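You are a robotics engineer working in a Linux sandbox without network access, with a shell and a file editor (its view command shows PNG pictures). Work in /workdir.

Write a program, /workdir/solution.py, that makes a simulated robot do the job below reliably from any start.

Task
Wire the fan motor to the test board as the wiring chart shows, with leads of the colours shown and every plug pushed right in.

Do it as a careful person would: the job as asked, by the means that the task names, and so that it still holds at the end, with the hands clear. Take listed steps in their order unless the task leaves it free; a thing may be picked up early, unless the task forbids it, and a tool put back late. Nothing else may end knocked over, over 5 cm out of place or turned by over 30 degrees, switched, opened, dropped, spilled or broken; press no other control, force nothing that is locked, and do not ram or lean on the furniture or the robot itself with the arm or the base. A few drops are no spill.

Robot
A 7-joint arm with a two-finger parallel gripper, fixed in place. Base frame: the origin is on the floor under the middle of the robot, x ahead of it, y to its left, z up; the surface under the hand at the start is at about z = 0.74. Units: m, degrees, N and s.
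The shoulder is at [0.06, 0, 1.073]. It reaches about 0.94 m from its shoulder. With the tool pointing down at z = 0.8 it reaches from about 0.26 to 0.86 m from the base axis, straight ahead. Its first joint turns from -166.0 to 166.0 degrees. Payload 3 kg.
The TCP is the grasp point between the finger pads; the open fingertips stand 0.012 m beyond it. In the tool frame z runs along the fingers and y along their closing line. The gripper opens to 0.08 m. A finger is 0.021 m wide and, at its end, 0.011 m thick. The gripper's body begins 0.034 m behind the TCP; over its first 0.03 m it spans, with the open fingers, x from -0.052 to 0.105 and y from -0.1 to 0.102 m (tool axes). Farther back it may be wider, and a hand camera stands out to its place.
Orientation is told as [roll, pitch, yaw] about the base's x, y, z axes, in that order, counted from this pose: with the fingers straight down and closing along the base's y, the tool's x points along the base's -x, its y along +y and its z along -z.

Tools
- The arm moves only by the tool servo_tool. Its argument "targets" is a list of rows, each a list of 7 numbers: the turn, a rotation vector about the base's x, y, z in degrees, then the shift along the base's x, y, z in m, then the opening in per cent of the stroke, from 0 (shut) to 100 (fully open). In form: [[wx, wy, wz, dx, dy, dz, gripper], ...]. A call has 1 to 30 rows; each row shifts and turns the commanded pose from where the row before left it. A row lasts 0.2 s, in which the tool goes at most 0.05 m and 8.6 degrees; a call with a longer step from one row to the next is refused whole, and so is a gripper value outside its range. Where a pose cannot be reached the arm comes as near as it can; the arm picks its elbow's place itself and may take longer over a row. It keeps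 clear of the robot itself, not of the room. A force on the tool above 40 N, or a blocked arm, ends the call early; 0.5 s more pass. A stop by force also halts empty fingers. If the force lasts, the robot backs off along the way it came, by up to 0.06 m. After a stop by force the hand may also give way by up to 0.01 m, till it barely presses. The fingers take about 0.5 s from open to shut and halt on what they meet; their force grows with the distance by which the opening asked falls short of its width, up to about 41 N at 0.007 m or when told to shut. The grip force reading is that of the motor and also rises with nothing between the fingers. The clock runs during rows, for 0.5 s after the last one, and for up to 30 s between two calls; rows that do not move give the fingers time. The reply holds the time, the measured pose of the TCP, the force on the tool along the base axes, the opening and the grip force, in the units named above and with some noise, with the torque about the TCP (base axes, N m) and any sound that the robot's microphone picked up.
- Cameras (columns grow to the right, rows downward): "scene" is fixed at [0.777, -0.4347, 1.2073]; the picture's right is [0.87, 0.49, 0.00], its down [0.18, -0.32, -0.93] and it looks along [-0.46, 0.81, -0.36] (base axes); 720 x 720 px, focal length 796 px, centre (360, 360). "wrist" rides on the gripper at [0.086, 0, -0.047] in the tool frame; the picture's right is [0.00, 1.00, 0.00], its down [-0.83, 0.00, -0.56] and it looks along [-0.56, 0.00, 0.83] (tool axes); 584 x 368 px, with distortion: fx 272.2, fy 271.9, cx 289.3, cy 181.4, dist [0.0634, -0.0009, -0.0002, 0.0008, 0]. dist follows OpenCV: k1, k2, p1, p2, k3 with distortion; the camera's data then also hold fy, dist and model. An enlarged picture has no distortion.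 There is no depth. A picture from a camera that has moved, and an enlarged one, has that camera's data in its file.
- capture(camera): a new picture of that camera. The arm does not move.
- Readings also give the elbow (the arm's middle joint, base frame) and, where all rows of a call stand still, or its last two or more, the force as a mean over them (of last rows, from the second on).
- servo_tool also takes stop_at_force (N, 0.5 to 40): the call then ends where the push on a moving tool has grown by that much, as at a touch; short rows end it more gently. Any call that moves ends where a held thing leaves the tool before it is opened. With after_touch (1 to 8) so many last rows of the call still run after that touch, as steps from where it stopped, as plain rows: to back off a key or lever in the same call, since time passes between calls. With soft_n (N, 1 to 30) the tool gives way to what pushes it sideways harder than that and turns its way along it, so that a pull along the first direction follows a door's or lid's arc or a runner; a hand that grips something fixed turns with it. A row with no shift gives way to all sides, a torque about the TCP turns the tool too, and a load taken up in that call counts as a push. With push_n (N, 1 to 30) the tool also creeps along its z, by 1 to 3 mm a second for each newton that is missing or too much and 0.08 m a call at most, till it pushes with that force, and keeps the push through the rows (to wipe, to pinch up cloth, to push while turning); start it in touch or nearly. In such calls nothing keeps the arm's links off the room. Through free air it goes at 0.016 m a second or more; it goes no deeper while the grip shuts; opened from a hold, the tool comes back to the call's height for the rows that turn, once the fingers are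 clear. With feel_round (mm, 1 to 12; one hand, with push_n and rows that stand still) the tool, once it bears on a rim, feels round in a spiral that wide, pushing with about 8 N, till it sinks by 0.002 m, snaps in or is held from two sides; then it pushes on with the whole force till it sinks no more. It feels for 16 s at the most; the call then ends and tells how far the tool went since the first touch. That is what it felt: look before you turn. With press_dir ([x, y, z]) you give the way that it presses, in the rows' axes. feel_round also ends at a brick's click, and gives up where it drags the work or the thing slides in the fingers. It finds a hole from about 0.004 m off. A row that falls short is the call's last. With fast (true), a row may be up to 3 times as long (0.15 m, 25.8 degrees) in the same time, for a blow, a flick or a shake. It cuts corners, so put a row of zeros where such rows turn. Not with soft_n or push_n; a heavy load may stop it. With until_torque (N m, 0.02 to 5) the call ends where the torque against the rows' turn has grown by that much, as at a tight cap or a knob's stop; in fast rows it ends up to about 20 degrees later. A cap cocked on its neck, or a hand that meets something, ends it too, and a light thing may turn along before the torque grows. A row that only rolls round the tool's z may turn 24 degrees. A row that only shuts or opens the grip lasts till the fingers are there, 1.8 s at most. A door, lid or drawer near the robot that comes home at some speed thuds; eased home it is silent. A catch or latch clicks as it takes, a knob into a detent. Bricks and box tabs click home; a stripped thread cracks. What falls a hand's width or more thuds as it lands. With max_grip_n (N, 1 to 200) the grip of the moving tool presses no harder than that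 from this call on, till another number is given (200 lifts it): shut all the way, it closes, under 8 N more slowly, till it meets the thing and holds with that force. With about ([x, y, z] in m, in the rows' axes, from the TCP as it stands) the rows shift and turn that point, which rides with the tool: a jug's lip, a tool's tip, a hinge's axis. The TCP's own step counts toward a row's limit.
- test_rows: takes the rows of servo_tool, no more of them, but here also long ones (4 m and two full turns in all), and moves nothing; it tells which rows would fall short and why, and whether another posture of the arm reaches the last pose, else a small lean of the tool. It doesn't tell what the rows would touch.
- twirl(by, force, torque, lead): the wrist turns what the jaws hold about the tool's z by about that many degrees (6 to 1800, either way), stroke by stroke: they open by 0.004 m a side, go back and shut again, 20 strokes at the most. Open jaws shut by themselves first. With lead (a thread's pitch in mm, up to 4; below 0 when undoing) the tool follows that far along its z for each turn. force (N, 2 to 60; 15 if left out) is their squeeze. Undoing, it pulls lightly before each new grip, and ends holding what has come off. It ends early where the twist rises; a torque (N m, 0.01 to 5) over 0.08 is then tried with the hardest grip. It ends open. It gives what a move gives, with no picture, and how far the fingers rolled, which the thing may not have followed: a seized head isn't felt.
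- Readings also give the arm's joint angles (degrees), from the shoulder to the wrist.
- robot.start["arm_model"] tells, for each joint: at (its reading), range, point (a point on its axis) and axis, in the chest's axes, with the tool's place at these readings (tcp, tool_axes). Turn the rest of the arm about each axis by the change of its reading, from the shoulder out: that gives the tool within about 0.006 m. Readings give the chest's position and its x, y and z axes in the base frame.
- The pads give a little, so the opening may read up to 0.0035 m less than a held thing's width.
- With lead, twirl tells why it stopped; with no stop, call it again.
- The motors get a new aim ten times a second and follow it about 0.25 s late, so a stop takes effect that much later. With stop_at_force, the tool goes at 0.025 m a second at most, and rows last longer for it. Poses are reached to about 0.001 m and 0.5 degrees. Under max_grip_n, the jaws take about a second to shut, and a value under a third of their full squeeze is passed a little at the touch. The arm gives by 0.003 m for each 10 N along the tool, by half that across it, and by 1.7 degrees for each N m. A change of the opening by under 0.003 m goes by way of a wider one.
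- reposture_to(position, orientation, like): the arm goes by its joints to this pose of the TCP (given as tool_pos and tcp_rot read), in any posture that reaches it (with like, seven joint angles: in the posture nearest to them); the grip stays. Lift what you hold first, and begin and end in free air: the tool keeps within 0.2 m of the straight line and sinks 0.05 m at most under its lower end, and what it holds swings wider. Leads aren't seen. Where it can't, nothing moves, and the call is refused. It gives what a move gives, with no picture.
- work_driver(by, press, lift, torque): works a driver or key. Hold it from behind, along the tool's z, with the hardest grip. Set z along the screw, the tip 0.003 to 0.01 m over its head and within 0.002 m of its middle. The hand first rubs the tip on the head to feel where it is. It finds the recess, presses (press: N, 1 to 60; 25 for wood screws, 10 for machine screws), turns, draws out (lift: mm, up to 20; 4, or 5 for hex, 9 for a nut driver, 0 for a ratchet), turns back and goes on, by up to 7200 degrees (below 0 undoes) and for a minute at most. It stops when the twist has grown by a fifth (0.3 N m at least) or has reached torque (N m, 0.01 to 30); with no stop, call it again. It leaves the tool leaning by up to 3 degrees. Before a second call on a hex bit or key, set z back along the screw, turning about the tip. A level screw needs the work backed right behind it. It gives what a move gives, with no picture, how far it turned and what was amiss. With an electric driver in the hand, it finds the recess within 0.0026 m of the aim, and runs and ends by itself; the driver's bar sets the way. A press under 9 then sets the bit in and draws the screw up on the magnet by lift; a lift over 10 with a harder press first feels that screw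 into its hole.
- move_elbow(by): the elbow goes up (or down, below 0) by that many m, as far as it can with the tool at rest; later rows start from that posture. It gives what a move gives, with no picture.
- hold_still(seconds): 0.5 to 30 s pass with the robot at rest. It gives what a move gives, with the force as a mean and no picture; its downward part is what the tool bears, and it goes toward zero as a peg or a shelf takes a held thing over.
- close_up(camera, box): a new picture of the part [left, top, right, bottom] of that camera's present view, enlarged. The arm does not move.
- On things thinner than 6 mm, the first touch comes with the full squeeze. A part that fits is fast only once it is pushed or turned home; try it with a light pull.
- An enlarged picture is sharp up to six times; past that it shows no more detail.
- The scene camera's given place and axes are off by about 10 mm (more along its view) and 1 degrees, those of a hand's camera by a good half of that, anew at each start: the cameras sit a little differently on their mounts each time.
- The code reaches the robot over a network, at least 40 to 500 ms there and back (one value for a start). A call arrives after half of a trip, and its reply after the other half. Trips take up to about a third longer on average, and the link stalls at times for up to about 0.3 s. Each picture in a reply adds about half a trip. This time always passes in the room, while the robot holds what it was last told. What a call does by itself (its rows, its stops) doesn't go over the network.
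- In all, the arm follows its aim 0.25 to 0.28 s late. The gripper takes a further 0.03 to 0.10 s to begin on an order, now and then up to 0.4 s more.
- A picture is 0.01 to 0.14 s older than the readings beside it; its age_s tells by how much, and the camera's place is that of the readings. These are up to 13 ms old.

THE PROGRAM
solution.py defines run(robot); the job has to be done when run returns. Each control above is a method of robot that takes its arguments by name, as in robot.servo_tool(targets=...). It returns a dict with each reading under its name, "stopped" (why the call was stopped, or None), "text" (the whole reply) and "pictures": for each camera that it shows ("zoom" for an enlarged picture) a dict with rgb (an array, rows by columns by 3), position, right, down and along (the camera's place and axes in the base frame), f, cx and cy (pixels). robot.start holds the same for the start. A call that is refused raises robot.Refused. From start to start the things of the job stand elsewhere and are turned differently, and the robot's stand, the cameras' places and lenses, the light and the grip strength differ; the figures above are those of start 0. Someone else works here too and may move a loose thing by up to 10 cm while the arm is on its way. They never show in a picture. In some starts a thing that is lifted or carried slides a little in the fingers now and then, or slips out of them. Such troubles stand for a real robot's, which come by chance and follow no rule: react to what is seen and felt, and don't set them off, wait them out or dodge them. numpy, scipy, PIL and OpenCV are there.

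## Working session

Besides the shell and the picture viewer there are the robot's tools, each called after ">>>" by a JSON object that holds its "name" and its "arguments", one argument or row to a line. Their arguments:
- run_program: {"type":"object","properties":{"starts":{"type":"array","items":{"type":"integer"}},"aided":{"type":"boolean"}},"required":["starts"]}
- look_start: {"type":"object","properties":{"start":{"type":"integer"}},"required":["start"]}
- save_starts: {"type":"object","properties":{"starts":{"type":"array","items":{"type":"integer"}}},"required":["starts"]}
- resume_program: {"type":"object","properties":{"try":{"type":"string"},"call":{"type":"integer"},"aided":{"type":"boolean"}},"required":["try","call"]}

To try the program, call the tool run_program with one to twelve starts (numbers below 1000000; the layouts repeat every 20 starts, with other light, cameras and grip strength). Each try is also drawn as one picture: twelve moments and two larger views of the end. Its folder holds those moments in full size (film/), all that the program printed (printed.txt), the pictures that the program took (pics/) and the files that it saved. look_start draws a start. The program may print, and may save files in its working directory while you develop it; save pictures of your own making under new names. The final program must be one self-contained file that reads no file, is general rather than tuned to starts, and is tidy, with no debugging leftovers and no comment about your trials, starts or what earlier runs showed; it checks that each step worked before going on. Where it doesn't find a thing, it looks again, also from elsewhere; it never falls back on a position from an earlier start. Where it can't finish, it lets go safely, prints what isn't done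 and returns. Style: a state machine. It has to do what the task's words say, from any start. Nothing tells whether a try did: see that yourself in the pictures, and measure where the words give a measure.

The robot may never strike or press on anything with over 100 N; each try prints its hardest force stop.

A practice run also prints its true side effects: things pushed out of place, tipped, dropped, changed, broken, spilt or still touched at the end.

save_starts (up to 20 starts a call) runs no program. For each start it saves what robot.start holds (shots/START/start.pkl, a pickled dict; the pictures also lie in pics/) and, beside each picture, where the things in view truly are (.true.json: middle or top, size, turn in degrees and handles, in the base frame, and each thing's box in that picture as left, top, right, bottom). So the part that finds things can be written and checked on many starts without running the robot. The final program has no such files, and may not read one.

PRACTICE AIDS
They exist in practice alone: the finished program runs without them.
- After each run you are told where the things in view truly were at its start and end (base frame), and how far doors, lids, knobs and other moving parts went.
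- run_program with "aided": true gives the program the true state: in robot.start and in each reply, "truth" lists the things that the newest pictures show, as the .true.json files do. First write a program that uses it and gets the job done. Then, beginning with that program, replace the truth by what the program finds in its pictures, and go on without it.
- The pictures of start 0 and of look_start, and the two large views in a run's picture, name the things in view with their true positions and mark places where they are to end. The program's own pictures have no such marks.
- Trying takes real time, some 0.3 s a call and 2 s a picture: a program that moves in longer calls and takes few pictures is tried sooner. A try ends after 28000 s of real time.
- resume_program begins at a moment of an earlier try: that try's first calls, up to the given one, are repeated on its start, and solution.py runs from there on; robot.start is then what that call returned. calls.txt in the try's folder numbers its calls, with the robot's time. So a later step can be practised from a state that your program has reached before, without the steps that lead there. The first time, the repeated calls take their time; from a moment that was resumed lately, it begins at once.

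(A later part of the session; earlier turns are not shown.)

>>> {"name": "run_program", "arguments": {
  "starts": [1008,206,180,1044,1076,1046,1021,1063,1069,1092,1010,1037]
}}

```text
start 1008: the program ran to its end; ended at 1656 s after 942 calls; force stops 0; side effects: none; picture: runs/032_start1008/film.png
truly, at the start (base frame, m): red test lead middle [0.254, 0.54, 0.742]; red plug middle [0.359, 0.622, 0.746], turned -61.0 degrees; red plug middle [0.378, 0.587, 0.746], turned -61.0 degrees; yellow test lead middle [0.332, 0.46, 0.742]; yellow plug middle [0.433, 0.547, 0.746], turned -58.0 degrees; yellow plug middle [0.454, 0.513, 0.746], turned -58.0 degrees; red test lead middle [0.431, 0.383, 0.742]; red plug middle [0.494, 0.498, 0.746], turned -36.0 degrees; red plug middle [0.527, 0.475, 0.746], turned -36.0 degrees; black test lead middle [0.462, 0.325, 0.742]; black plug middle [0.543, 0.431, 0.746], turned -47.0 degrees; black plug middle [0.571, 0.401, 0.746], turned -47.0 degrees; red test lead middle [0.555, 0.294, 0.742]; red plug middle [0.631, 0.403, 0.746], turned -43.0 degrees; red plug middle [0.66, 0.376, 0.746], turned -44.0 degrees; yellow test lead middle [0.546, 0.16, 0.742]
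truly, at the end (base frame, m): red test lead middle [0.385, 0.528, 0.767]; red plug middle [0.526, 0.557, 0.785], turned -45.0 degrees; red plug middle [0.421, 0.661, 0.785], turned 135.0 degrees; yellow test lead middle [0.629, 0.298, 0.763]; yellow plug middle [0.791, 0.291, 0.785], turned -45.0 degrees; yellow plug middle [0.63, 0.452, 0.785], turned 135.0 degrees; red test lead middle [0.45, 0.457, 0.756]; red plug middle [0.5, 0.583, 0.785], turned -45.0 degrees; red plug middle [0.578, 0.504, 0.785], turned -45.0 degrees; black test lead middle [0.584, 0.328, 0.757]; black plug middle [0.604, 0.478, 0.785], turned -44.0 degrees; black plug middle [0.713, 0.37, 0.785], turned -45.0 degrees; red test lead middle [0.377, 0.532, 0.755]; red plug middle [0.447, 0.635, 0.785], turned -45.0 degrees; red plug middle [0.474, 0.609, 0.785], turned -45.0 degrees; yellow test lead middle [0.615, 0.308, 0.757]

start 206: the program ran to its end; ended at 1820 s after 961 calls; force stops 0; side effects: none; picture: runs/032_start206/film.png
truly, at the start (base frame, m): red test lead middle [0.238, 0.35, 0.742]; red plug middle [0.299, 0.468, 0.746], turned -36.0 degrees; red plug middle [0.331, 0.444, 0.746], turned -36.0 degrees; yellow test lead middle [0.312, 0.336, 0.742]; yellow plug middle [0.391, 0.442, 0.746], turned -45.0 degrees; yellow plug middle [0.419, 0.414, 0.746], turned -45.0 degrees; red test lead middle [0.407, 0.262, 0.742]; red plug middle [0.446, 0.389, 0.746], turned -25.0 degrees; red plug middle [0.482, 0.372, 0.746], turned -29.0 degrees; black test lead middle [0.453, 0.199, 0.744]; black plug middle [0.513, 0.31, 0.746], turned 160.0 degrees; black plug middle [0.545, 0.295, 0.746], turned 137.0 degrees; red test lead middle [0.449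, 0.163, 0.742]; red plug middle [0.543, 0.257, 0.746], turned -54.0 degrees; red plug middle [0.566, 0.225, 0.746], turned -54.0 degrees; yellow test lead middle [0.522, 0.061, 0.742]
truly, at the end (base frame, m): red test lead middle [0.35, 0.418, 0.756]; red plug middle [0.412, 0.529, 0.785], turned -45.0 degrees; red plug middle [0.438, 0.503, 0.785], turned -45.0 degrees; yellow test lead middle [0.589, 0.191, 0.76]; yellow plug middle [0.595, 0.346, 0.785], turned -44.0 degrees; yellow plug middle [0.756, 0.185, 0.785], turned -45.0 degrees; red test lead middle [0.533, 0.254, 0.76]; red plug middle [0.517, 0.424, 0.785], turned -45.0 degrees; red plug middle [0.703, 0.238, 0.785], turned -45.0 degrees; black test lead middle [0.549, 0.279, 0.761]; black plug middle [0.569, 0.372, 0.785], turned -45.0 degrees; black plug middle [0.677, 0.264, 0.785], turned 135.0 degrees; red test lead middle [0.425, 0.348, 0.762]; red plug middle [0.543, 0.398, 0.785], turned 136.0 degrees; red plug middle [0.464, 0.477, 0.785], turned -45.0 degrees; yellow test lead middle [0.589, 0.181, 0.755]

start 180: the program ran to its end; ended at 1585 s after 919 calls; force stops 0; side effects: none; picture: runs/032_start180/film.png
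truly, at the start (base frame, m): red test lead middle [0.235, 0.388, 0.743]; red plug middle [0.251, 0.514, 0.746], turned -23.0 degrees; red plug middle [0.294, 0.512, 0.746], turned -20.0 degrees; yellow test lead middle [0.254, 0.372, 0.743]; yellow plug middle [0.333, 0.48, 0.746], turned -45.0 degrees; yellow plug middle [0.359, 0.451, 0.746], turned -44.0 degrees; red test lead middle [0.329, 0.288, 0.742]; red plug middle [0.381, 0.41, 0.746], turned -32.0 degrees; red plug middle [0.415, 0.389, 0.746], turned -32.0 degrees; black test lead middle [0.336, 0.199, 0.742]; black plug middle [0.399, 0.316, 0.746], turned -37.0 degrees; black plug middle [0.431, 0.292, 0.746], turned -37.0 degrees; red test lead middle [0.447, 0.137, 0.744]; red plug middle [0.489, 0.261, 0.746], turned -32.0 degrees; red plug middle [0.527, 0.246, 0.746], turned -32.0 degrees; yellow test lead middle [0.431, 0.093, 0.743]
truly, at the end (base frame, m): red test lead middle [0.284, 0.42, 0.755]; red plug middle [0.367, 0.503, 0.785], turned -45.0 degrees; red plug middle [0.341, 0.529, 0.785], turned -45.0 degrees; yellow test lead middle [0.535, 0.179, 0.763]; yellow plug middle [0.685, 0.186, 0.785], turned 135.0 degrees; yellow plug middle [0.524, 0.346, 0.785], turned -45.0 degrees; red test lead middle [0.35, 0.346, 0.757]; red plug middle [0.393, 0.477, 0.785], turned -45.0 degrees; red plug middle [0.472, 0.399, 0.785], turned -45.0 degrees; black test lead middle [0.466, 0.231, 0.757]; black plug middle [0.498, 0.372, 0.785], turned -45.0 degrees; black plug middle [0.606, 0.264, 0.785], turned -45.0 degrees; red test lead middle [0.307, 0.411, 0.764]; red plug middle [0.315, 0.556, 0.785], turned 139.0 degrees; red plug middle [0.42, 0.451, 0.785], turned 144.0 degrees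; yellow test lead middle [0.531, 0.174, 0.76]

start 1044: the program ran to its end; ended at 1726 s after 846 calls; force stops 0; side effects: none; picture: runs/032_start1044/film.png
truly, at the start (base frame, m): red test lead middle [0.23, 0.5, 0.743]; red plug middle [0.273, 0.626, 0.746], turned -28.0 degrees; red plug middle [0.308, 0.606, 0.746], turned -30.0 degrees; yellow test lead middle [0.226, 0.452, 0.743]; yellow plug middle [0.329, 0.536, 0.746], turned -58.0 degrees; yellow plug middle [0.349, 0.502, 0.746], turned -60.0 degrees; red test lead middle [0.305, 0.455, 0.743]; red plug middle [0.402, 0.54, 0.746], turned -61.0 degrees; red plug middle [0.43, 0.51, 0.746], turned -59.0 degrees; black test lead middle [0.381, 0.31, 0.742]; black plug middle [0.444, 0.427, 0.746], turned -37.0 degrees; black plug middle [0.476, 0.403, 0.746], turned -37.0 degrees; red test lead middle [0.426, 0.241, 0.742]; red plug middle [0.506, 0.347, 0.746], turned -46.0 degrees; red plug middle [0.534, 0.319, 0.746], turned -46.0 degrees; yellow test lead middle [0.508, 0.192, 0.742]
truly, at the end (base frame, m): red test lead middle [0.314, 0.526, 0.758]; red plug middle [0.35, 0.661, 0.785], turned -45.0 degrees; red plug middle [0.455, 0.557, 0.785], turned -45.0 degrees; yellow test lead middle [0.557, 0.29, 0.768]; yellow plug middle [0.56, 0.452, 0.785], turned -45.0 degrees; yellow plug middle [0.72, 0.291, 0.785], turned -45.0 degrees; red test lead middle [0.378, 0.459, 0.756]; red plug middle [0.429, 0.583, 0.785], turned -45.0 degrees; red plug middle [0.507, 0.504, 0.785], turned -45.0 degrees; black test lead middle [0.501, 0.345, 0.76]; black plug middle [0.642, 0.37, 0.785], turned -45.0 degrees; black plug middle [0.534, 0.478, 0.785], turned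 134.0 degrees; red test lead middle [0.303, 0.533, 0.756]; red plug middle [0.377, 0.635, 0.785], turned -45.0 degrees; red plug middle [0.403, 0.609, 0.785], turned -45.0 degrees; yellow test lead middle [0.554, 0.292, 0.758]

start 1076: the program ran to its end; ended at 1505 s after 877 calls; force stops 0; side effects: none; picture: runs/032_start1076/film.png
truly, at the start (base frame, m): red test lead middle [0.204, 0.576, 0.742]; red plug middle [0.266, 0.694, 0.746], turned -37.0 degrees; red plug middle [0.298, 0.67, 0.746], turned -37.0 degrees; yellow test lead middle [0.27, 0.487, 0.742]; yellow plug middle [0.319, 0.61, 0.746], turned -27.0 degrees; yellow plug middle [0.354, 0.59, 0.746], turned -30.0 degrees; red test lead middle [0.362, 0.474, 0.742]; red plug middle [0.438, 0.583, 0.746], turned -41.0 degrees; red plug middle [0.467, 0.553, 0.746], turned -51.0 degrees; black test lead middle [0.417, 0.433, 0.742]; black plug middle [0.496, 0.54, 0.746], turned -45.0 degrees; black plug middle [0.524, 0.511, 0.746], turned -45.0 degrees; red test lead middle [0.447, 0.328, 0.742]; red plug middle [0.518, 0.439, 0.746], turned -40.0 degrees; red plug middle [0.549, 0.413, 0.746], turned -40.0 degrees; yellow test lead middle [0.432, 0.234, 0.741]
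truly, at the end (base frame, m): red test lead middle [0.318, 0.592, 0.765]; red plug middle [0.455, 0.628, 0.785], turned 135.0 degrees; red plug middle [0.35, 0.732, 0.785], turned -45.0 degrees; yellow test lead middle [0.564, 0.363, 0.758]; yellow plug middle [0.72, 0.362, 0.785], turned 135.0 degrees; yellow plug middle [0.56, 0.523, 0.785], turned -45.0 degrees; red test lead middle [0.374, 0.534, 0.756]; red plug middle [0.429, 0.654, 0.785], turned -46.0 degrees; red plug middle [0.507, 0.575, 0.785], turned -45.0 degrees; black test lead middle [0.507, 0.405, 0.757]; black plug middle [0.533, 0.549, 0.785], turned -45.0 degrees; black plug middle [0.642, 0.441, 0.785], turned -45.0 degrees; red test lead middle [0.502, 0.429, 0.763]; red plug middle [0.481, 0.601, 0.785], turned -45.0 degrees; red plug middle [0.668, 0.415, 0.785], turned -45.0 degrees; yellow test lead middle [0.551, 0.363, 0.757]

start 1046: the program ran to its end; ended at 1605 s after 951 calls; force stops 0; side effects: none; picture: runs/032_start1046/film.png
truly, at the start (base frame, m): red test lead middle [0.238, 0.35, 0.742]; red plug middle [0.299, 0.468, 0.746], turned -36.0 degrees; red plug middle [0.331, 0.444, 0.746], turned -36.0 degrees; yellow test lead middle [0.312, 0.336, 0.742]; yellow plug middle [0.391, 0.442, 0.746], turned -45.0 degrees; yellow plug middle [0.419, 0.414, 0.746], turned -45.0 degrees; red test lead middle [0.407, 0.262, 0.742]; red plug middle [0.446, 0.389, 0.746], turned -25.0 degrees; red plug middle [0.482, 0.372, 0.746], turned -29.0 degrees; black test lead middle [0.453, 0.199, 0.744]; black plug middle [0.513, 0.31, 0.746], turned 160.0 degrees; black plug middle [0.545, 0.295, 0.746], turned 137.0 degrees; red test lead middle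 [0.449, 0.163, 0.742]; red plug middle [0.543, 0.257, 0.746], turned -54.0 degrees; red plug middle [0.566, 0.225, 0.746], turned -54.0 degrees; yellow test lead middle [0.522, 0.061, 0.742]
truly, at the end (base frame, m): red test lead middle [0.35, 0.417, 0.757]; red plug middle [0.412, 0.529, 0.785], turned -45.0 degrees; red plug middle [0.438, 0.503, 0.785], turned -45.0 degrees; yellow test lead middle [0.587, 0.193, 0.762]; yellow plug middle [0.595, 0.346, 0.785], turned -35.0 degrees; yellow plug middle [0.756, 0.185, 0.785], turned -45.0 degrees; red test lead middle [0.533, 0.257, 0.767]; red plug middle [0.517, 0.424, 0.785], turned -45.0 degrees; red plug middle [0.703, 0.238, 0.785], turned -45.0 degrees; black test lead middle [0.548, 0.308, 0.757]; black plug middle [0.569, 0.372, 0.785], turned -167.0 degrees; black plug middle [0.677, 0.264, 0.785], turned -44.0 degrees; red test lead middle [0.43, 0.343, 0.761]; red plug middle [0.543, 0.398, 0.785], turned 136.0 degrees; red plug middle [0.464, 0.477, 0.785], turned -45.0 degrees; yellow test lead middle [0.59, 0.18, 0.755]

start 1021: the program ran to its end; ended at 1534 s after 782 calls; force stops 0; side effects: none; picture: runs/032_start1021/film.png
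truly, at the start (base frame, m): red test lead middle [0.151, 0.527, 0.742]; red plug middle [0.271, 0.586, 0.746], turned -73.0 degrees; red plug middle [0.282, 0.547, 0.746], turned -73.0 degrees; yellow test lead middle [0.274, 0.484, 0.742]; yellow plug middle [0.343, 0.597, 0.746], turned -40.0 degrees; yellow plug middle [0.374, 0.571, 0.746], turned -40.0 degrees; red test lead middle [0.342, 0.392, 0.742]; red plug middle [0.421, 0.502, 0.746], turned -44.0 degrees; red plug middle [0.446, 0.469, 0.746], turned -52.0 degrees; black test lead middle [0.376, 0.337, 0.742]; black plug middle [0.468, 0.434, 0.746], turned -54.0 degrees; black plug middle [0.491, 0.401, 0.746], turned -57.0 degrees; red test lead middle [0.434, 0.27, 0.742]; red plug middle [0.521, 0.37, 0.746], turned -50.0 degrees; red plug middle [0.547, 0.34, 0.746], turned -50.0 degrees; yellow test lead middle [0.453, 0.201, 0.742]
truly, at the end (base frame, m): red test lead middle [0.32, 0.52, 0.756]; red plug middle [0.376, 0.635, 0.785], turned -45.0 degrees; red plug middle [0.403, 0.609, 0.785], turned -45.0 degrees; yellow test lead middle [0.549, 0.298, 0.773]; yellow plug middle [0.56, 0.452, 0.785], turned -45.0 degrees; yellow plug middle [0.72, 0.292, 0.785], turned -45.0 degrees; red test lead middle [0.314, 0.527, 0.766]; red plug middle [0.455, 0.557, 0.785], turned -45.0 degrees; red plug middle [0.35, 0.662, 0.785], turned 134.0 degrees; black test lead middle [0.504, 0.334, 0.757]; black plug middle [0.533, 0.478, 0.785], turned -45.0 degrees; black plug middle [0.641, 0.37, 0.785], turned -45.0 degrees; red test lead middle [0.378, 0.463, 0.766]; red plug middle [0.507, 0.504, 0.785], turned -45.0 degrees; red plug middle [0.429, 0.583, 0.785], turned 134.0 degrees; yellow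 test lead middle [0.549, 0.318, 0.762]

start 1063: the program ran to its end; ended at 1363 s after 778 calls; force stops 0; side effects: none; picture: runs/032_start1063/film.png
truly, at the start (base frame, m): red test lead middle [0.226, 0.396, 0.742]; red plug middle [0.287, 0.513, 0.746], turned -36.0 degrees; red plug middle [0.319, 0.49, 0.746], turned -36.0 degrees; yellow test lead middle [0.232, 0.316, 0.742]; yellow plug middle [0.313, 0.422, 0.746], turned -45.0 degrees; yellow plug middle [0.34, 0.393, 0.746], turned -46.0 degrees; red test lead middle [0.315, 0.3, 0.742]; red plug middle [0.4, 0.403, 0.746], turned -48.0 degrees; red plug middle [0.427, 0.373, 0.746], turned -48.0 degrees; black test lead middle [0.364, 0.249, 0.742]; black plug middle [0.452, 0.348, 0.746], turned -50.0 degrees; black plug middle [0.478, 0.317, 0.746], turned -50.0 degrees; red test lead middle [0.412, 0.211, 0.742]; red plug middle [0.515, 0.294, 0.746], turned -60.0 degrees; red plug middle [0.535, 0.26, 0.746], turned -60.0 degrees; yellow test lead middle [0.461, 0.044, 0.744]
truly, at the end (base frame, m): red test lead middle [0.253, 0.455, 0.754]; red plug middle [0.367, 0.503, 0.785], turned -45.0 degrees; red plug middle [0.341, 0.529, 0.785], turned -45.0 degrees; yellow test lead middle [0.524, 0.184, 0.766]; yellow plug middle [0.524, 0.346, 0.785], turned -45.0 degrees; yellow plug middle [0.685, 0.186, 0.785], turned -45.0 degrees; red test lead middle [0.418, 0.431, 0.802]; red plug middle [0.472, 0.398, 0.785], turned -45.0 degrees; red plug middle [0.393, 0.477, 0.785], turned -45.0 degrees; black test lead middle [0.465, 0.238, 0.759]; black plug middle [0.606, 0.264, 0.785], turned -45.0 degrees; black plug middle [0.498, 0.372, 0.785], turned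 135.0 degrees; red test lead middle [0.288, 0.416, 0.763]; red plug middle [0.42, 0.451, 0.785], turned 135.0 degrees; red plug middle [0.315, 0.555, 0.785], turned -45.0 degrees; yellow test lead middle [0.527, 0.199, 0.759]

start 1069: the program ran to its end; ended at 1710 s after 778 calls; force stops 0; side effects: none; picture: runs/032_start1069/film.png
truly, at the start (base frame, m): red test lead middle [0.259, 0.241, 0.742]; red plug middle [0.329, 0.353, 0.746], turned -41.0 degrees; red plug middle [0.36, 0.327, 0.746], turned -41.0 degrees; yellow test lead middle [0.276, 0.35, 0.742]; yellow plug middle [0.322, 0.474, 0.746], turned -28.0 degrees; yellow plug middle [0.357, 0.455, 0.746], turned -29.0 degrees; red test lead middle [0.365, 0.258, 0.742]; red plug middle [0.411, 0.383, 0.746], turned -29.0 degrees; red plug middle [0.446, 0.364, 0.746], turned -29.0 degrees; black test lead middle [0.418, 0.153, 0.743]; black plug middle [0.464, 0.282, 0.746], turned -26.0 degrees; black plug middle [0.491, 0.257, 0.746], turned -26.0 degrees; red test lead middle [0.456, 0.14, 0.743]; red plug middle [0.539, 0.236, 0.746], turned -47.0 degrees; red plug middle [0.57, 0.215, 0.746], turned -51.0 degrees; yellow test lead middle [0.404, 0.069, 0.743]
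truly, at the end (base frame, m): red test lead middle [0.296, 0.4, 0.756]; red plug middle [0.377, 0.494, 0.785], turned -45.0 degrees; red plug middle [0.403, 0.468, 0.785], turned -45.0 degrees; yellow test lead middle [0.563, 0.154, 0.763]; yellow plug middle [0.694, 0.176, 0.785], turned 136.0 degrees; yellow plug middle [0.586, 0.284, 0.785], turned -44.0 degrees; red test lead middle [0.393, 0.316, 0.756]; red plug middle [0.507, 0.363, 0.785], turned -45.0 degrees; red plug middle [0.429, 0.441, 0.785], turned -44.0 degrees; black test lead middle [0.51, 0.19, 0.756]; black plug middle [0.534, 0.337, 0.785], turned -45.0 degrees; black plug middle [0.642, 0.228, 0.785], turned -45.0 degrees; red test lead middle [0.496, 0.219, 0.764]; red plug middle [0.481, 0.389, 0.785], turned -44.0 degrees; red plug middle [0.668, 0.202, 0.785], turned -45.0 degrees; yellow test lead middle [0.549, 0.191, 0.763]

start 1092: the program ran to its end; ended at 1746 s after 909 calls; force stops 0; side effects: none; picture: runs/032_start1092/film.png
truly, at the start (base frame, m): red test lead middle [0.207, 0.348, 0.744]; red plug middle [0.221, 0.481, 0.746], turned -16.0 degrees; red plug middle [0.26, 0.469, 0.746], turned -18.0 degrees; yellow test lead middle [0.216, 0.355, 0.743]; yellow plug middle [0.317, 0.44, 0.746], turned -54.0 degrees; yellow plug middle [0.339, 0.406, 0.746], turned -59.0 degrees; red test lead middle [0.296, 0.298, 0.742]; red plug middle [0.388, 0.394, 0.746], turned -53.0 degrees; red plug middle [0.412, 0.362, 0.746], turned -53.0 degrees; black test lead middle [0.364, 0.196, 0.742]; black plug middle [0.425, 0.313, 0.746], turned -36.0 degrees; black plug middle [0.458, 0.29, 0.746], turned -36.0 degrees; red test lead middle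 [0.44, 0.166, 0.742]; red plug middle [0.508, 0.281, 0.746], turned -37.0 degrees; red plug middle [0.539, 0.254, 0.746], turned -39.0 degrees; yellow test lead middle [0.498, 0.135, 0.742]
truly, at the end (base frame, m): red test lead middle [0.275, 0.426, 0.763]; red plug middle [0.42, 0.451, 0.785], turned -45.0 degrees; red plug middle [0.315, 0.555, 0.785], turned 134.0 degrees; yellow test lead middle [0.524, 0.193, 0.76]; yellow plug middle [0.685, 0.186, 0.785], turned -45.0 degrees; yellow plug middle [0.524, 0.346, 0.785], turned 135.0 degrees; red test lead middle [0.348, 0.349, 0.754]; red plug middle [0.393, 0.477, 0.785], turned -45.0 degrees; red plug middle [0.472, 0.398, 0.785], turned -45.0 degrees; black test lead middle [0.48, 0.221, 0.757]; black plug middle [0.498, 0.372, 0.785], turned -45.0 degrees; black plug middle [0.606, 0.264, 0.785], turned -45.0 degrees; red test lead middle [0.27, 0.423, 0.763]; red plug middle [0.341, 0.529, 0.785], turned -45.0 degrees; red plug middle [0.367, 0.503, 0.785], turned -45.0 degrees; yellow test lead middle [0.513, 0.197, 0.756]

start 1010: the program ran to its end; ended at 1567 s after 796 calls; force stops 0; side effects: none; picture: runs/032_start1010/film.png
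truly, at the start (base frame, m): red test lead middle [0.085, 0.626, 0.75]; red plug middle [0.184, 0.711, 0.746], turned -59.0 degrees; red plug middle [0.204, 0.676, 0.746], turned -59.0 degrees; yellow test lead middle [0.157, 0.501, 0.742]; yellow plug middle [0.254, 0.592, 0.746], turned -55.0 degrees; yellow plug middle [0.277, 0.559, 0.746], turned -55.0 degrees; red test lead middle [0.209, 0.435, 0.742]; red plug middle [0.308, 0.523, 0.746], turned -57.0 degrees; red plug middle [0.329, 0.49, 0.746], turned -57.0 degrees; black test lead middle [0.29, 0.401, 0.742]; black plug middle [0.389, 0.489, 0.746], turned -57.0 degrees; black plug middle [0.411, 0.455, 0.746], turned -57.0 degrees; red test lead middle [0.329, 0.279, 0.742]; red plug middle [0.4, 0.392, 0.746], turned -41.0 degrees; red plug middle [0.43, 0.365, 0.746], turned -41.0 degrees; yellow test lead middle [0.382, 0.213, 0.742]
truly, at the end (base frame, m): red test lead middle [0.211, 0.556, 0.765]; red plug middle [0.244, 0.697, 0.785], turned -45.0 degrees; red plug middle [0.349, 0.592, 0.785], turned -45.0 degrees; yellow test lead middle [0.45, 0.33, 0.77]; yellow plug middle [0.614, 0.327, 0.785], turned 135.0 degrees; yellow plug middle [0.454, 0.487, 0.785], turned -45.0 degrees; red test lead middle [0.27, 0.498, 0.756]; red plug middle [0.323, 0.618, 0.785], turned -45.0 degrees; red plug middle [0.401, 0.54, 0.785], turned -45.0 degrees; black test lead middle [0.394, 0.38, 0.759]; black plug middle [0.536, 0.405, 0.785], turned -45.0 degrees; black plug middle [0.428, 0.513, 0.785], turned 135.0 degrees; red test lead middle [0.213, 0.561, 0.756]; red plug middle [0.297, 0.644, 0.785], turned -45.0 degrees; red plug middle [0.271, 0.671, 0.785], turned -22.0 degrees; yellow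 test lead middle [0.447, 0.349, 0.765]

start 1037: the program ran to its end; ended at 1382 s after 808 calls; force stops 0; side effects: none; picture: runs/032_start1037/film.png
truly, at the start (base frame, m): red test lead middle [0.339, 0.141, 0.743]; red plug middle [0.47, 0.163, 0.746], turned -89.0 degrees; red plug middle [0.47, 0.123, 0.746], turned -89.0 degrees; yellow test lead middle [0.417, 0.112, 0.752]; yellow plug middle [0.541, 0.135, 0.746], turned -79.0 degrees; yellow plug middle [0.548, 0.096, 0.746], turned -79.0 degrees; red test lead middle [0.418, 0.046, 0.742]; red plug middle [0.55, 0.058, 0.746], turned -93.0 degrees; red plug middle [0.547, 0.018, 0.746], turned -93.0 degrees; black test lead middle [0.429, -0.016, 0.742]; black plug middle [0.562, -0.014, 0.746], turned -98.0 degrees; black plug middle [0.556, -0.054, 0.746], turned -98.0 degrees; red test lead middle [0.441, -0.107, 0.742]; red plug middle [0.573, -0.102, 0.746], turned -97.0 degrees; red plug middle [0.569, -0.142, 0.746], turned -97.0 degrees; yellow test lead middle [0.387, -0.189, 0.742]
truly, at the end (base frame, m): red test lead middle [0.494, 0.166, 0.756]; red plug middle [0.615, 0.146, 0.785], turned -91.0 degrees; red plug middle [0.615, 0.183, 0.785], turned -3.0 degrees; yellow test lead middle [0.501, -0.172, 0.772]; yellow plug middle [0.615, -0.076, 0.785], turned -91.0 degrees; yellow plug middle [0.615, -0.303, 0.785], turned -90.0 degrees; red test lead middle [0.508, -0.1, 0.766]; red plug middle [0.615, 0.035, 0.785], turned -90.0 degrees; red plug middle [0.615, -0.229, 0.785], turned -90.0 degrees; black test lead middle [0.493, -0.122, 0.757]; black plug middle [0.615, -0.039, 0.785], turned -90.0 degrees; black plug middle [0.615, -0.192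, 0.785], turned -90.0 degrees; red test lead middle [0.496, 0.151, 0.763]; red plug middle [0.615, 0.072, 0.785], turned -90.0 degrees; red plug middle [0.615, 0.22, 0.785], turned 89.0 degrees; yellow test lead middle [0.514, -0.163, 0.762]
```

```bash
cd /workdir; ls; ls dev; wc -l src/*.py; ls runs | tail -5
```

```text
dev
joints.txt
log.txt
pics
runs
shots
solution.py
src
start0
v
__pycache__
b1.txt
b2.txt
ba0.py
ba1.py
ba2.py
ba3.py
bench.py
bg.py
c1.py
c2.py
c3.py
ch.py
chaos.py
endb.py
ex.py
exp1.py
gone.pkl
hook.py
hv.py
ih.py
info.py
kin.py
lands.py
lay.py
lg.sh
lib0.py
m.py
mkresume.py
mont.py
o1.py
o2.py
p1.py
p2.py
pin.py
proj.py
r
rect.py
run_collect.py
seat.py
sm.py
src_009
src_011
src_013
src_014
src_017
src_020
src_022
src_032
t1.py
t2.py
t_end.py
t_unw.py
takes.py
u.py
x1.py
  347 src/10_base.py
  175 src/20_board.py
   67 src/25_chart.py
  187 src/30_plugs.py
   63 src/40_cables.py
  204 src/50_grips.py
   54 src/60_order.py
  440 src/70_job.py
 1537 total
032_start1069
032_start1076
032_start1092
032_start180
032_start206
```

```bash
cd /workdir; cat src/10_base.py src/20_board.py
```

```text
"""Wire the fan motor to the test board with the test leads, as the wiring chart shows."""
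import collections
import contextlib
import copy
import functools
import itertools

import cv2
import numpy as np
from scipy import ndimage
from scipy.optimize import least_squares
from scipy.spatial.transform import Rotation

# Sizes of the equipment, in metres.
BENCH_Z = 0.74
SOCKET_PITCH = 0.037
SOCKET_HEIGHT = 0.045
DISC_WIDTH = 0.0143
BOARD_HEIGHT = 0.080
BOX_SOCKETS = (10, 4)
CHART_LEAN = 20.0
PLUG_RADIUS = 0.006
PIN_LENGTH = 0.018
BODY_LENGTH = 0.026
TAIL_LENGTH = 0.038
CABLE_RADIUS = 0.002
CABLE_LENGTH = 0.424
CABLE_STEP = 0.008
HANGING = 0.49
COLOURS = ("red", "yellow", "black")

# The hand.
STROKE = 0.08
SHUT = 0.0008
GENTLE_GRIP, FIRM_GRIP, FULL_GRIP = 7, 13, 200
FINGER_TIP = 0.012
FINGER_HALF = 0.0105
FINGER_THICK = 0.011
GRIP_BACK = 0.0155
CAMERA_AT = np.array([0.0864, 0.0, -0.0473])
FRAME = (0, 0, 584, 368)
TOOL_DOWN = np.diag([-1.0, 1.0, -1.0])
UP = np.array([0.0, 0.0, 1.0])


class Trouble(Exception):
    """A step did not work; the text says which."""


def unit(v):
    return v / np.linalg.norm(v, axis=-1, keepdims=True)


def heading(degrees):
    a = np.radians(degrees)
    return np.array([np.cos(a), np.sin(a), 0.0])


def bearing(v):
    return np.degrees(np.arctan2(v[1], v[0]))


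def ramp(values, low, high):
    return np.clip((values - low) / (high - low), 0.0, 1.0)


def wrap(degrees):
    return (degrees + 180.0) % 360.0 - 180.0


def attitude(yaw, pitch=0.0, roll=0.0):
    """Tool axes for a hand that faces along yaw; below zero, pitch leans the hand back."""
    return Rotation.from_euler("xyz", [roll, pitch, yaw], degrees=True).as_matrix() @ TOOL_DOWN


def moved(pose, shift):
    return pose[0] + shift, pose[1]


def turn_between(start, end):
    return Rotation.from_matrix(end[1] @ start[1].T).as_rotvec(degrees=True)


def between(start, end, share):
    turn = Rotation.from_rotvec(share * turn_between(start, end), degrees=True)
    return start[0] + share * (end[0] - start[0]), turn.as_matrix() @ start[1]


class Frame:
    """Axes on the bench: x into the face of the board, y to the left, z up from the bench top."""

    def __init__(self, origin=(0.0, 0.0, BENCH_Z), yaw=0.0):
        self.origin = np.array(origin, float)
        self.axes = Rotation.from_euler("z", yaw, degrees=True).as_matrix()

    def pose(self, position, axes):
        return self.axes.T @ (np.asarray(position) - self.origin), self.axes.T @ axes


class Arm:
    """Moves the hand to poses in a frame, and keeps the last readings."""

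    def __init__(self, robot):
        self.robot = robot
        self.frame = Frame()
        self.reply = robot.start
        self.gap = STROKE
        self.snapped = False
        self.aim = self.pose

    def use_frame(self, frame):
        old = self.frame
        self.aim = frame.pose(old.origin + old.axes @ self.aim[0], old.axes @ self.aim[1])
        self.frame = frame

    @property
    def pose(self):
        roll, pitch, yaw = self.reply["tcp_rot"]
        return self.frame.pose(self.reply["tool_pos"], attitude(yaw, pitch, roll))

    @property
    def force(self):
        return self.frame.axes.T @ self.reply.get("mean force", self.reply["force"])

    @property
    def opening(self):
        return self.reply["opening"]

    def note(self, reply):
        """Keep a reply, and the sound of a plug going home."""
        self.reply = reply
        self.snapped |= "snap" in str(reply.get("heard"))

    def row(self, start, end):
        turn, shift = turn_between(start, end), end[0] - start[0]
        percent = np.clip(100.0 * self.gap / STROKE, 0.0, 100.0)
        return np.r_[self.frame.axes @ turn, self.frame.axes @ shift, percent].tolist()

    def move(self, *poses, gap=None, step=0.045, rest=0, **options):
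        """Go through the poses in straight lines. False if the hand was stopped or fell short."""
        if gap is not None:
            self.gap, options = gap, {"max_grip_n": FULL_GRIP, **options}
        way = [self.aim]
        for start, end in zip([self.aim, *poses], poses):
            count = int(max(np.linalg.norm(end[0] - start[0]) / step, np.linalg.norm(turn_between(start, end)) / 8.4))
            way += [between(start, end, share) for share in np.linspace(0, 1, count + 2)[1:]]
        way += way[-1:] * (rest if poses else max(rest, 1))
        for first in range(0, len(way) - 1, 30):
            part = way[first:first + 31]
            self.note(self.robot.servo_tool(targets=list(map(self.row, part, part[1:])), **options))
            self.aim = part[-1]
            if self.reply["stopped"]:
                self.aim = self.aim_after_stop(part[0], part[-1])
                return False
            if self.distance_to(self.aim) > 0.007 or np.abs(turn_between(self.pose, self.aim)).max() > 3:
                self.aim = self.pose
                return False
        return True

    def glide(self, pose):
        """Speed up and slow down over the time of one swing of a hanging lead, so that it is not set swinging."""
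        count = int(np.linalg.norm(pose[0] - self.aim[0]) / 0.03) + 1
        shares = np.convolve(np.ones(count), [0.5, 1, 1, 1, 1, 1, 1, 0.5]).cumsum()
        return self.move(*[between(self.aim, pose, share) for share in shares / shares[-1]])

    def creep(self, pose, force, step=0.005, most=15.0):
        """Go slowly to a pose, past touches that give way. False if something holds the hand back."""
        left = []
        while not self.move(pose, step=step, stop_at_force=force) and self.reply["stopped"]:
            left.append(self.distance_to(pose))
            if len(left) > 5 or (len(left) > 1 and left[-2] - left[-1] < 0.002) or np.linalg.norm(self.force) > most:
                return False
        return True

    def squeeze(self, force=FULL_GRIP):
        self.move(gap=0.0, rest=2, max_grip_n=force)

    def give_way(self):
        """Go a little way with whatever pulls or pushes the hand sideways."""
        push = self.force.clip(-10, 10) * (1, 1, 0)
        self.move(self.pose, rest=1)
        if np.linalg.norm(push) > 3.0:
            self.creep(moved(self.aim, 0.003 * push), 6.0)

    def unwind(self, height):
        """While the upper arm is wound far round, draw the hand in at this height and set the elbow upright."""
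        for reach in (0.43, 0.52):
            if abs(self.reply["joint angles"][2]) <= 48:
                return
            way = float(bearing(self.reply["tool_pos"]))
            near, _ = self.frame.pose(reach * heading(way) + (BENCH_Z + height) * UP, TOOL_DOWN)
            self.move((near, attitude(0, -12)), rest=1)
            position, turn = [list(map(float, self.reply[name])) for name in ("tool_pos", "tcp_rot")]
            upright = [way, -30.0, 0.0, 130.0, 0.0, 80.0, way - turn[2]]
            with contextlib.suppress(self.robot.Refused):
                self.robot.reposture_to(position=position, orientation=turn, like=upright)
            self.move(rest=15)

    def distance_to(self, pose):
        return np.linalg.norm(self.pose[0] - pose[0])

    def allowing_lag(self, pose):
        """The aim that brings the hand to this position if it lags as it does now."""
        return moved(self.aim, pose[0] - self.pose[0])

    def feel_round(self, direction):
        """Press along a direction and feel round for a hole."""
        self.note(self.robot.servo_tool(targets=[[0.0] * 7] * 3, push_n=12, feel_round=7,
                                        press_dir=(self.frame.axes @ direction).tolist()))
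        self.aim = self.pose

    def aim_after_stop(self, start, end):
        position, axes = self.pose
        if "row's line" in self.reply["stopped"] and np.allclose(start[1], end[1], atol=1e-3):
            along = unit(end[0] - start[0] + 1e-12)
            return start[0] + along * ((position - start[0]) @ along), end[1]
        return position, axes


class View:
    """An undistorted picture of the hand's camera, with the camera's corrected pose."""

    def __init__(self, picture, frame, mount, hand=None, gap=STROKE):
        self.rgb = picture["rgb"]
        self.hand, self.gap = hand, gap
        self.f = picture["f"]
        self.centre = np.array([picture["cx"], picture["cy"]]) - 0.5
        left, _, right = np.linalg.svd(np.array([picture["right"], picture["down"], picture["along"]]).T)
        self.given = frame.pose(picture["position"], left @ right)
        self.set_mount(mount)

    def set_mount(self, mount):
        position, axes = self.given
        self.position = position + axes @ mount[:3]
        self.axes = axes @ Rotation.from_rotvec(mount[3:6]).as_matrix()

    def depth(self, points):
        return (points - self.position) @ self.axes[:, 2]

    def project(self, points):
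        q = (points - self.position) @ self.axes
        return self.centre + self.f * q[..., :2] / np.maximum(q[..., 2:], 1e-4)

    def rays(self, pixels):
        xy = (np.asarray(pixels, float) - self.centre) / self.f
        return np.concatenate([xy, np.ones_like(xy[..., :1])], -1) @ self.axes.T

    def on_level(self, pixels, height):
        rays = self.rays(pixels)
        return self.position + rays * (height - self.position[2]) / np.minimum(rays[..., 2:], -1e-3)

    def ground(self):
        """Where each pixel's ray meets the bench."""
        return self.on_level(np.mgrid[:self.rgb.shape[1], :self.rgb.shape[0]].T, 0.0)

    def homography(self, corner, across, down):
        """From the cells (column, row) of a flat grid to pixels."""
        lens = np.array([[self.f, 0, self.centre[0]], [0, self.f, self.centre[1]], [0, 0, 1]])
        return lens @ self.axes.T @ np.column_stack([across, down, corner - self.position])

    def clear(self):
        """One where the fingers do not hide the room."""
        mask = np.ones(self.rgb.shape[:2], np.float32)
        for side in (1, -1):
            corners = np.array([[x, side * (self.gap / 2 + y), z] for x in (-0.011, 0.011)
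                                for y, z in ((-0.002, 0.013), (0.013, 0.013), (0.0, -0.034), (0.033, -0.034))])
            pixels = self.project(self.hand[0] + corners @ self.hand[1].T)
            cv2.fillConvexPoly(mask, cv2.convexHull(pixels.astype(np.int32)), 0)
        return mask

    def against_bench(self):
        """The picture divided by the colour of the bench round each pixel, and that colour's brightness."""
        rgb = cv2.GaussianBlur(self.rgb.astype(np.float32), (0, 0), 0.6) + 4
        shade = rgb / rgb.mean(2, keepdims=True)
        usual = shade[self.ground()[..., 0] < 0][::7]
        for _ in range(3):
            tint = np.median(usual, axis=0)
            off = np.abs(usual - tint).max(1)
            usual = usual[off <= np.percentile(off, 70)]
        plain = (np.abs(shade - tint).max(2) < 0.07) * self.clear + 1e-4
        sums = cv2.resize(np.dstack([rgb * plain[..., None], plain]), None, None, 0.25, 0.25, cv2.INTER_AREA)
        sums = cv2.resize(cv2.GaussianBlur(sums, (0, 0), 0.005 * self.f / self.position[2]), plain.shape[::-1])
        return rgb * sums[..., 3:] / sums[..., :3], sums[..., 1] / sums[..., 3]

    def shine(self):
        """How much each pixel looks like part of a thin bright streak, as on a plug's pin."""
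        white = self.against_bench[0].min(2)
        streaks = cv2.morphologyEx(white, cv2.MORPH_TOPHAT, np.ones((7, 7)))
        return ramp(np.minimum(streaks, white - 0.95), 0.06, 0.25).astype(np.float32) * self.clear

    def dazzle(self):
        """One where glare burns the picture out, and with it the colour of the leads."""
        return ramp(cv2.GaussianBlur(ramp(self.rgb.min(2).astype(np.float32), 225, 250), (0, 0), 9), 0.2, 0.45)

    def paint(self):
        """For each pixel: how red, yellow and black it is against the bench, and how much it counts."""
        (r, g, b), light = np.moveaxis(self.against_bench[0], 2, 0), self.against_bench[1]
        glare = 1 + ramp(g * light, 130, 250)
        red = ramp(glare * (r - g - np.maximum(g - b, 0)) / r, 0.19, 0.45)
        yellow = ramp(glare * (g - b - 0.7 * np.abs(r - g)) / g, 0.16, 0.38)
        hue = np.minimum(*[cv2.GaussianBlur(np.log(c / g), (0, 0), 0.9) for c in (r, b)])
        black = ramp(hue - 0.04 * np.clip(np.log(np.maximum(r, g)), -1.0, 0.3), 0.016, 0.04)
        black *= 1 - np.maximum.reduce([ramp(r / g, 1.15, 1.3), yellow, self.shine])
        tinged = ramp(r / g, 1.06, 1.12) * ramp(-g, -0.8, -0.65) * (1 - np.maximum(red, yellow))
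        black = np.maximum(black, 0.7 * tinged)
        counts = np.maximum.reduce([(1 - self.shine) * (1 - 0.88 * self.dazzle()), red, yellow, black])
        return np.dstack([red, yellow, black, counts]).astype(np.float32) * self.clear[..., None]

    def sample(self, layer, points):
        pixels = self.project(points.reshape(-1, 3)).astype(np.float32)
        values = cv2.remap(layer, np.resize(pixels, (len(pixels) // 256 + 1, 256, 2)), None, cv2.INTER_LINEAR)
        return values.reshape(-1, *layer.shape[2:])[:len(pixels)].reshape(points.shape[:-1] + layer.shape[2:])

    def paint_at(self, points):
        return self.sample(self.paint, points)

    def without(self, plugs):
        """The same view, in which the pixels of these plugs do not count."""
        view = copy.copy(self)
        view.paint = self.paint.copy()
        for plug in plugs:
            if self.depth(plug.middle) > 0.03:
                corners = self.project(plug.hull()).astype(np.float32)
                cv2.fillConvexPoly(view.paint, np.round(cv2.convexHull(corners)).astype(np.int32), 0)
        return view


class Eye:
    """The hand's camera, with the error of its mount once that is measured."""

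    def __init__(self, arm):
        self.arm = arm
        self.mount = np.zeros(6)

    def look(self, box=FRAME):
        reply = self.arm.robot.close_up(camera="wrist", box=[int(b) for b in box])
        return View(reply["pictures"]["zoom"], self.arm.frame, self.mount, self.arm.pose, self.arm.opening)


def pose_for_camera(place, axes):
    return np.asarray(place) - axes @ CAMERA_AT, axes


# ---------------------------------------------------------------- the sockets

def find_discs(view):
    """Pixel centres and widths of the dark oval spots in a picture."""
    grey = cv2.GaussianBlur(view.rgb.astype(np.float32).mean(2), (0, 0), 0.6)
    size = int(view.f * 0.13) | 1
    paper = cv2.morphologyEx(grey, cv2.MORPH_CLOSE, np.ones((size, size), np.uint8))
    dark = ndimage.binary_fill_holes(grey < 0.62 * paper)
    labels, _ = ndimage.label(dark)
    discs = []
    for index, (rows, cols) in enumerate(ndimage.find_objects(labels), 1):
        if min(rows.start, cols.start) < 3 or rows.stop > grey.shape[0] - 3 or cols.stop > grey.shape[1] - 3:
            continue
        window = np.s_[rows.start - 3:rows.stop + 3, cols.start - 3:cols.stop + 3]
        spot = (labels[window] == index).astype(np.uint8)
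        outline = max(cv2.findContours(spot, cv2.RETR_EXTERNAL, cv2.CHAIN_APPROX_NONE)[0], key=len)
        if not 12 <= len(outline) <= 3 * size:
            continue
        centre, widths, angle = cv2.fitEllipse(outline)
        if min(widths) < max(3.0, 0.35 * max(widths)):
            continue
        turn = cv2.getRotationMatrix2D((0, 0), angle, 1)[:, :2]
        radii = np.linalg.norm((outline[:, 0] - centre) @ turn.T / widths * 2, axis=1)
        if np.abs(radii - 1).max() * min(widths) / 2 > 0.8 + 0.02 * min(widths):
            continue
        kernel = np.ones((3, 3), np.uint8)
        grown = cv2.dilate(spot, kernel)
        light = np.median(grey[window][cv2.dilate(grown, kernel) > grown])
        deep = np.percentile(grey[window][spot > 0], 30)
        weight = np.clip((light - grey[window]) / max(light - deep, 1.0), 0, 1) * grown
        weight[cv2.erode(spot, kernel) > 0] = 1
        row, col = ndimage.center_of_mass(weight)
        discs.append((col + cols.start - 3, row + rows.start - 3, max(widths) + 1))
    return np.array(discs).reshape(-1, 3)


def socket_candidates(view):
    """Where the spots of a socket's size would be if they stood at a socket's height."""
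    discs = find_discs(view)
    points = view.on_level(discs[:, :2], SOCKET_HEIGHT)
    widths = discs[:, 2] * view.depth(points) / view.f
    return points[(widths > 0.7 * DISC_WIDTH) & (widths < 1.45 * DISC_WIDTH)]


def socket_rows(points, eye_place):
    """Unbroken rows of points at the sockets' pitch, longest first: (middle, facing, count)."""
    runs = []
        if abs(np.linalg.norm(b - a) / SOCKET_PITCH - 1) > 0.15:
            continue
        run = [a, b]
        while True:
            off = np.linalg.norm(points - run[-1] - (run[-1] - a) / (len(run) - 1), axis=1)
            if off.min() > 0.003:
                break
            run.append(points[off.argmin()])
        if len(run) >= 3:
            runs.append(np.array(run))
    rows, taken = [], np.full((1, 3), np.inf)
    for run in sorted(runs, key=len, reverse=True):
        if np.linalg.norm(run[:, None] - taken, axis=2).min() > 0.008:
            taken = np.vstack([taken, run])
            facing = np.cross(UP, np.polyfit(np.arange(len(run)), run, 1)[0])
            facing *= np.sign(facing @ (run[0] - eye_place))
            rows.append((run.mean(0), np.degrees(np.arctan2(facing[1], facing[0])), len(run)))
    return rows


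def socket_places(boxes):
    """Sockets 1 to 14, from x, y, z and yaw of the middle of each box's row."""
    places = []
    for (x, y, z, yaw), count in zip(boxes, BOX_SOCKETS):
        offsets = (np.arange(count) - (count - 1) / 2) * SOCKET_PITCH
        places.append(np.array([x, y, z]) + offsets[:, None] * heading(yaw - 90))
    return np.vstack(places)


def calibrate(views, boxes):
    """Fit the camera's mount and the two boxes to the sockets seen from many poses."""
    discs = [find_discs(view) for view in views]
    state = np.r_[np.zeros(6), np.ravel(boxes)]

    def predicted(values):
        places = socket_places(values[6:].reshape(2, 4))
        for view in views:
            view.set_mount(values[:6])
        return places, [view.project(places) for view in views]

    def misfit(values):
        pixels = predicted(values)[1]
        errors = [(pixels[v][s] - seen) * 280 / views[v].f for v, s, seen in matches]
        return np.r_[np.ravel(errors), values[:3] / 0.05, values[3:6] / 0.05]

    for reach in (0.016, 0.012, 0.005, 0.002):
        places, pixels = predicted(state)
        matches = []
        for v in range(len(views)):
            for s, place in enumerate(places):
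                scale = views[v].depth(place) / views[v].f
                off = np.linalg.norm(discs[v][:, :2] - pixels[v][s], axis=1) * scale
                off[np.abs(discs[v][:, 2] * scale / DISC_WIDTH - 1.1) > 0.35] = np.inf
                if len(off) and scale > 0 and off.min() < reach:
                    matches.append((v, s, discs[v][off.argmin(), :2]))
        if len(matches) < 12:
            raise Trouble("too few sockets were seen")
        scales = np.r_[np.full(6, 1e-3), [1e-3, 1e-3, 1e-3, 0.1] * 2]
        fit = least_squares(misfit, state, loss="cauchy", f_scale=40 * reach + 0.3, x_scale=scales)
        state = fit.x
    error = np.median(np.abs(fit.fun[:-6]))
    unsure = 0.2 * np.sqrt(np.diag(np.linalg.pinv(fit.jac.T @ fit.jac))[:3].max())
    if error > 0.3 or unsure > 0.0005 or len({s for _, s, _ in matches}) < sum(BOX_SOCKETS):
        raise Trouble("the sockets' pictures do not agree")
    return state[:6], state[6:].reshape(2, 4)


def look_wide(eye):
    return [eye.look(box) for box in ((0, 90, 320, 290), (264, 90, 584, 290))]


def rows_in(views):
    return socket_rows(np.vstack([socket_candidates(view) for view in views]), views[-1].position)


def look_for_row(arm, eye):
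    """Turn about the base, high over the bench, till a row of sockets shows."""
    position = arm.pose[0]
    first = now = np.degrees(np.arctan2(position[1], position[0]))
    for offset in (0, -35, 35, -70, 70, -110, 110):
        azimuth = np.clip(first + offset, -140, 140)
        arc = np.linspace(now, azimuth, int(abs(azimuth - now) / 15) + 2)[1:]
        arm.move(*[(0.38 * heading(a) + 0.30 * UP, attitude(a, -12)) for a in arc], rest=1)
        now = azimuth
        rows = rows_in(look_wide(eye))
        if rows and rows[0][2] >= 4:
            return rows[0]
    raise Trouble("the test board was not found")


def find_boxes(arm, eye):
    """Stand before the sockets and tell the board's row of ten from the motor's row of four."""
    middle, yaw, _ = look_for_row(arm, eye)
    left = heading(yaw + 90)
    middle = middle - np.clip(middle @ left, -0.15, 0.15) * left
    views = []
    for aside in (0.0, -0.1, 0.1, -0.2, 0.2):
        place = middle - 0.23 * heading(yaw) + aside * left + 0.25 * UP
        arm.move(pose_for_camera(place, attitude(yaw, -5)), rest=2)
        views += look_wide(eye)
        rows = [row for row in rows_in(views) if abs(wrap(row[1] - yaw)) < 20]
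        for board, motor in itertools.permutations(rows, 2):
            if (board[2], motor[2]) == BOX_SOCKETS and abs((board[0] - motor[0]) @ heading(yaw)) < 0.1:
                return views, np.array([[*board[0], board[1]], [*motor[0], motor[1]]])
    raise Trouble("not all the sockets were found")


def measure_board(arm, eye):
    """Find the sockets, calibrate the camera on them, and set the arm's frame at socket 1."""
    views, boxes = find_boxes(arm, eye)
    middle, yaw = socket_places(boxes).mean(0), boxes[0, 3]
    for left, turn, pitch, roll, back, over in ((0.10, -35, 0, 0, 0.16, 0.17), (0.12, 0, 0, 22, 0.14, 0.17),
                                                (0.00, 0, 14, 0, 0.10, 0.20), (-0.10, 0, 0, -22, 0.14, 0.17),
                                                (-0.08, 35, 0, 0, 0.16, 0.17), (-0.12, -30, 0, 0, 0.16, 0.16),
                                                (0.00, 0, -14, 0, 0.19, 0.13)):
        target = middle + left * heading(yaw + 90)
        place = target - back * heading(yaw + turn) + over * UP
        arm.move(pose_for_camera(place, attitude(yaw + turn, pitch, roll)), rest=3)
        views.append(eye.look())
    eye.mount, boxes = calibrate(views, boxes)
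    places = socket_places(boxes) + arm.frame.origin
    frame = Frame(places[0] - SOCKET_HEIGHT * UP, boxes[0, 3])
    arm.use_frame(frame)
    yaws = np.repeat(wrap(boxes[:, 3] - boxes[0, 3]), BOX_SOCKETS)
    return {n + 1: (frame.pose(place, np.eye(3))[0], yaws[n]) for n, place in enumerate(places)}
```

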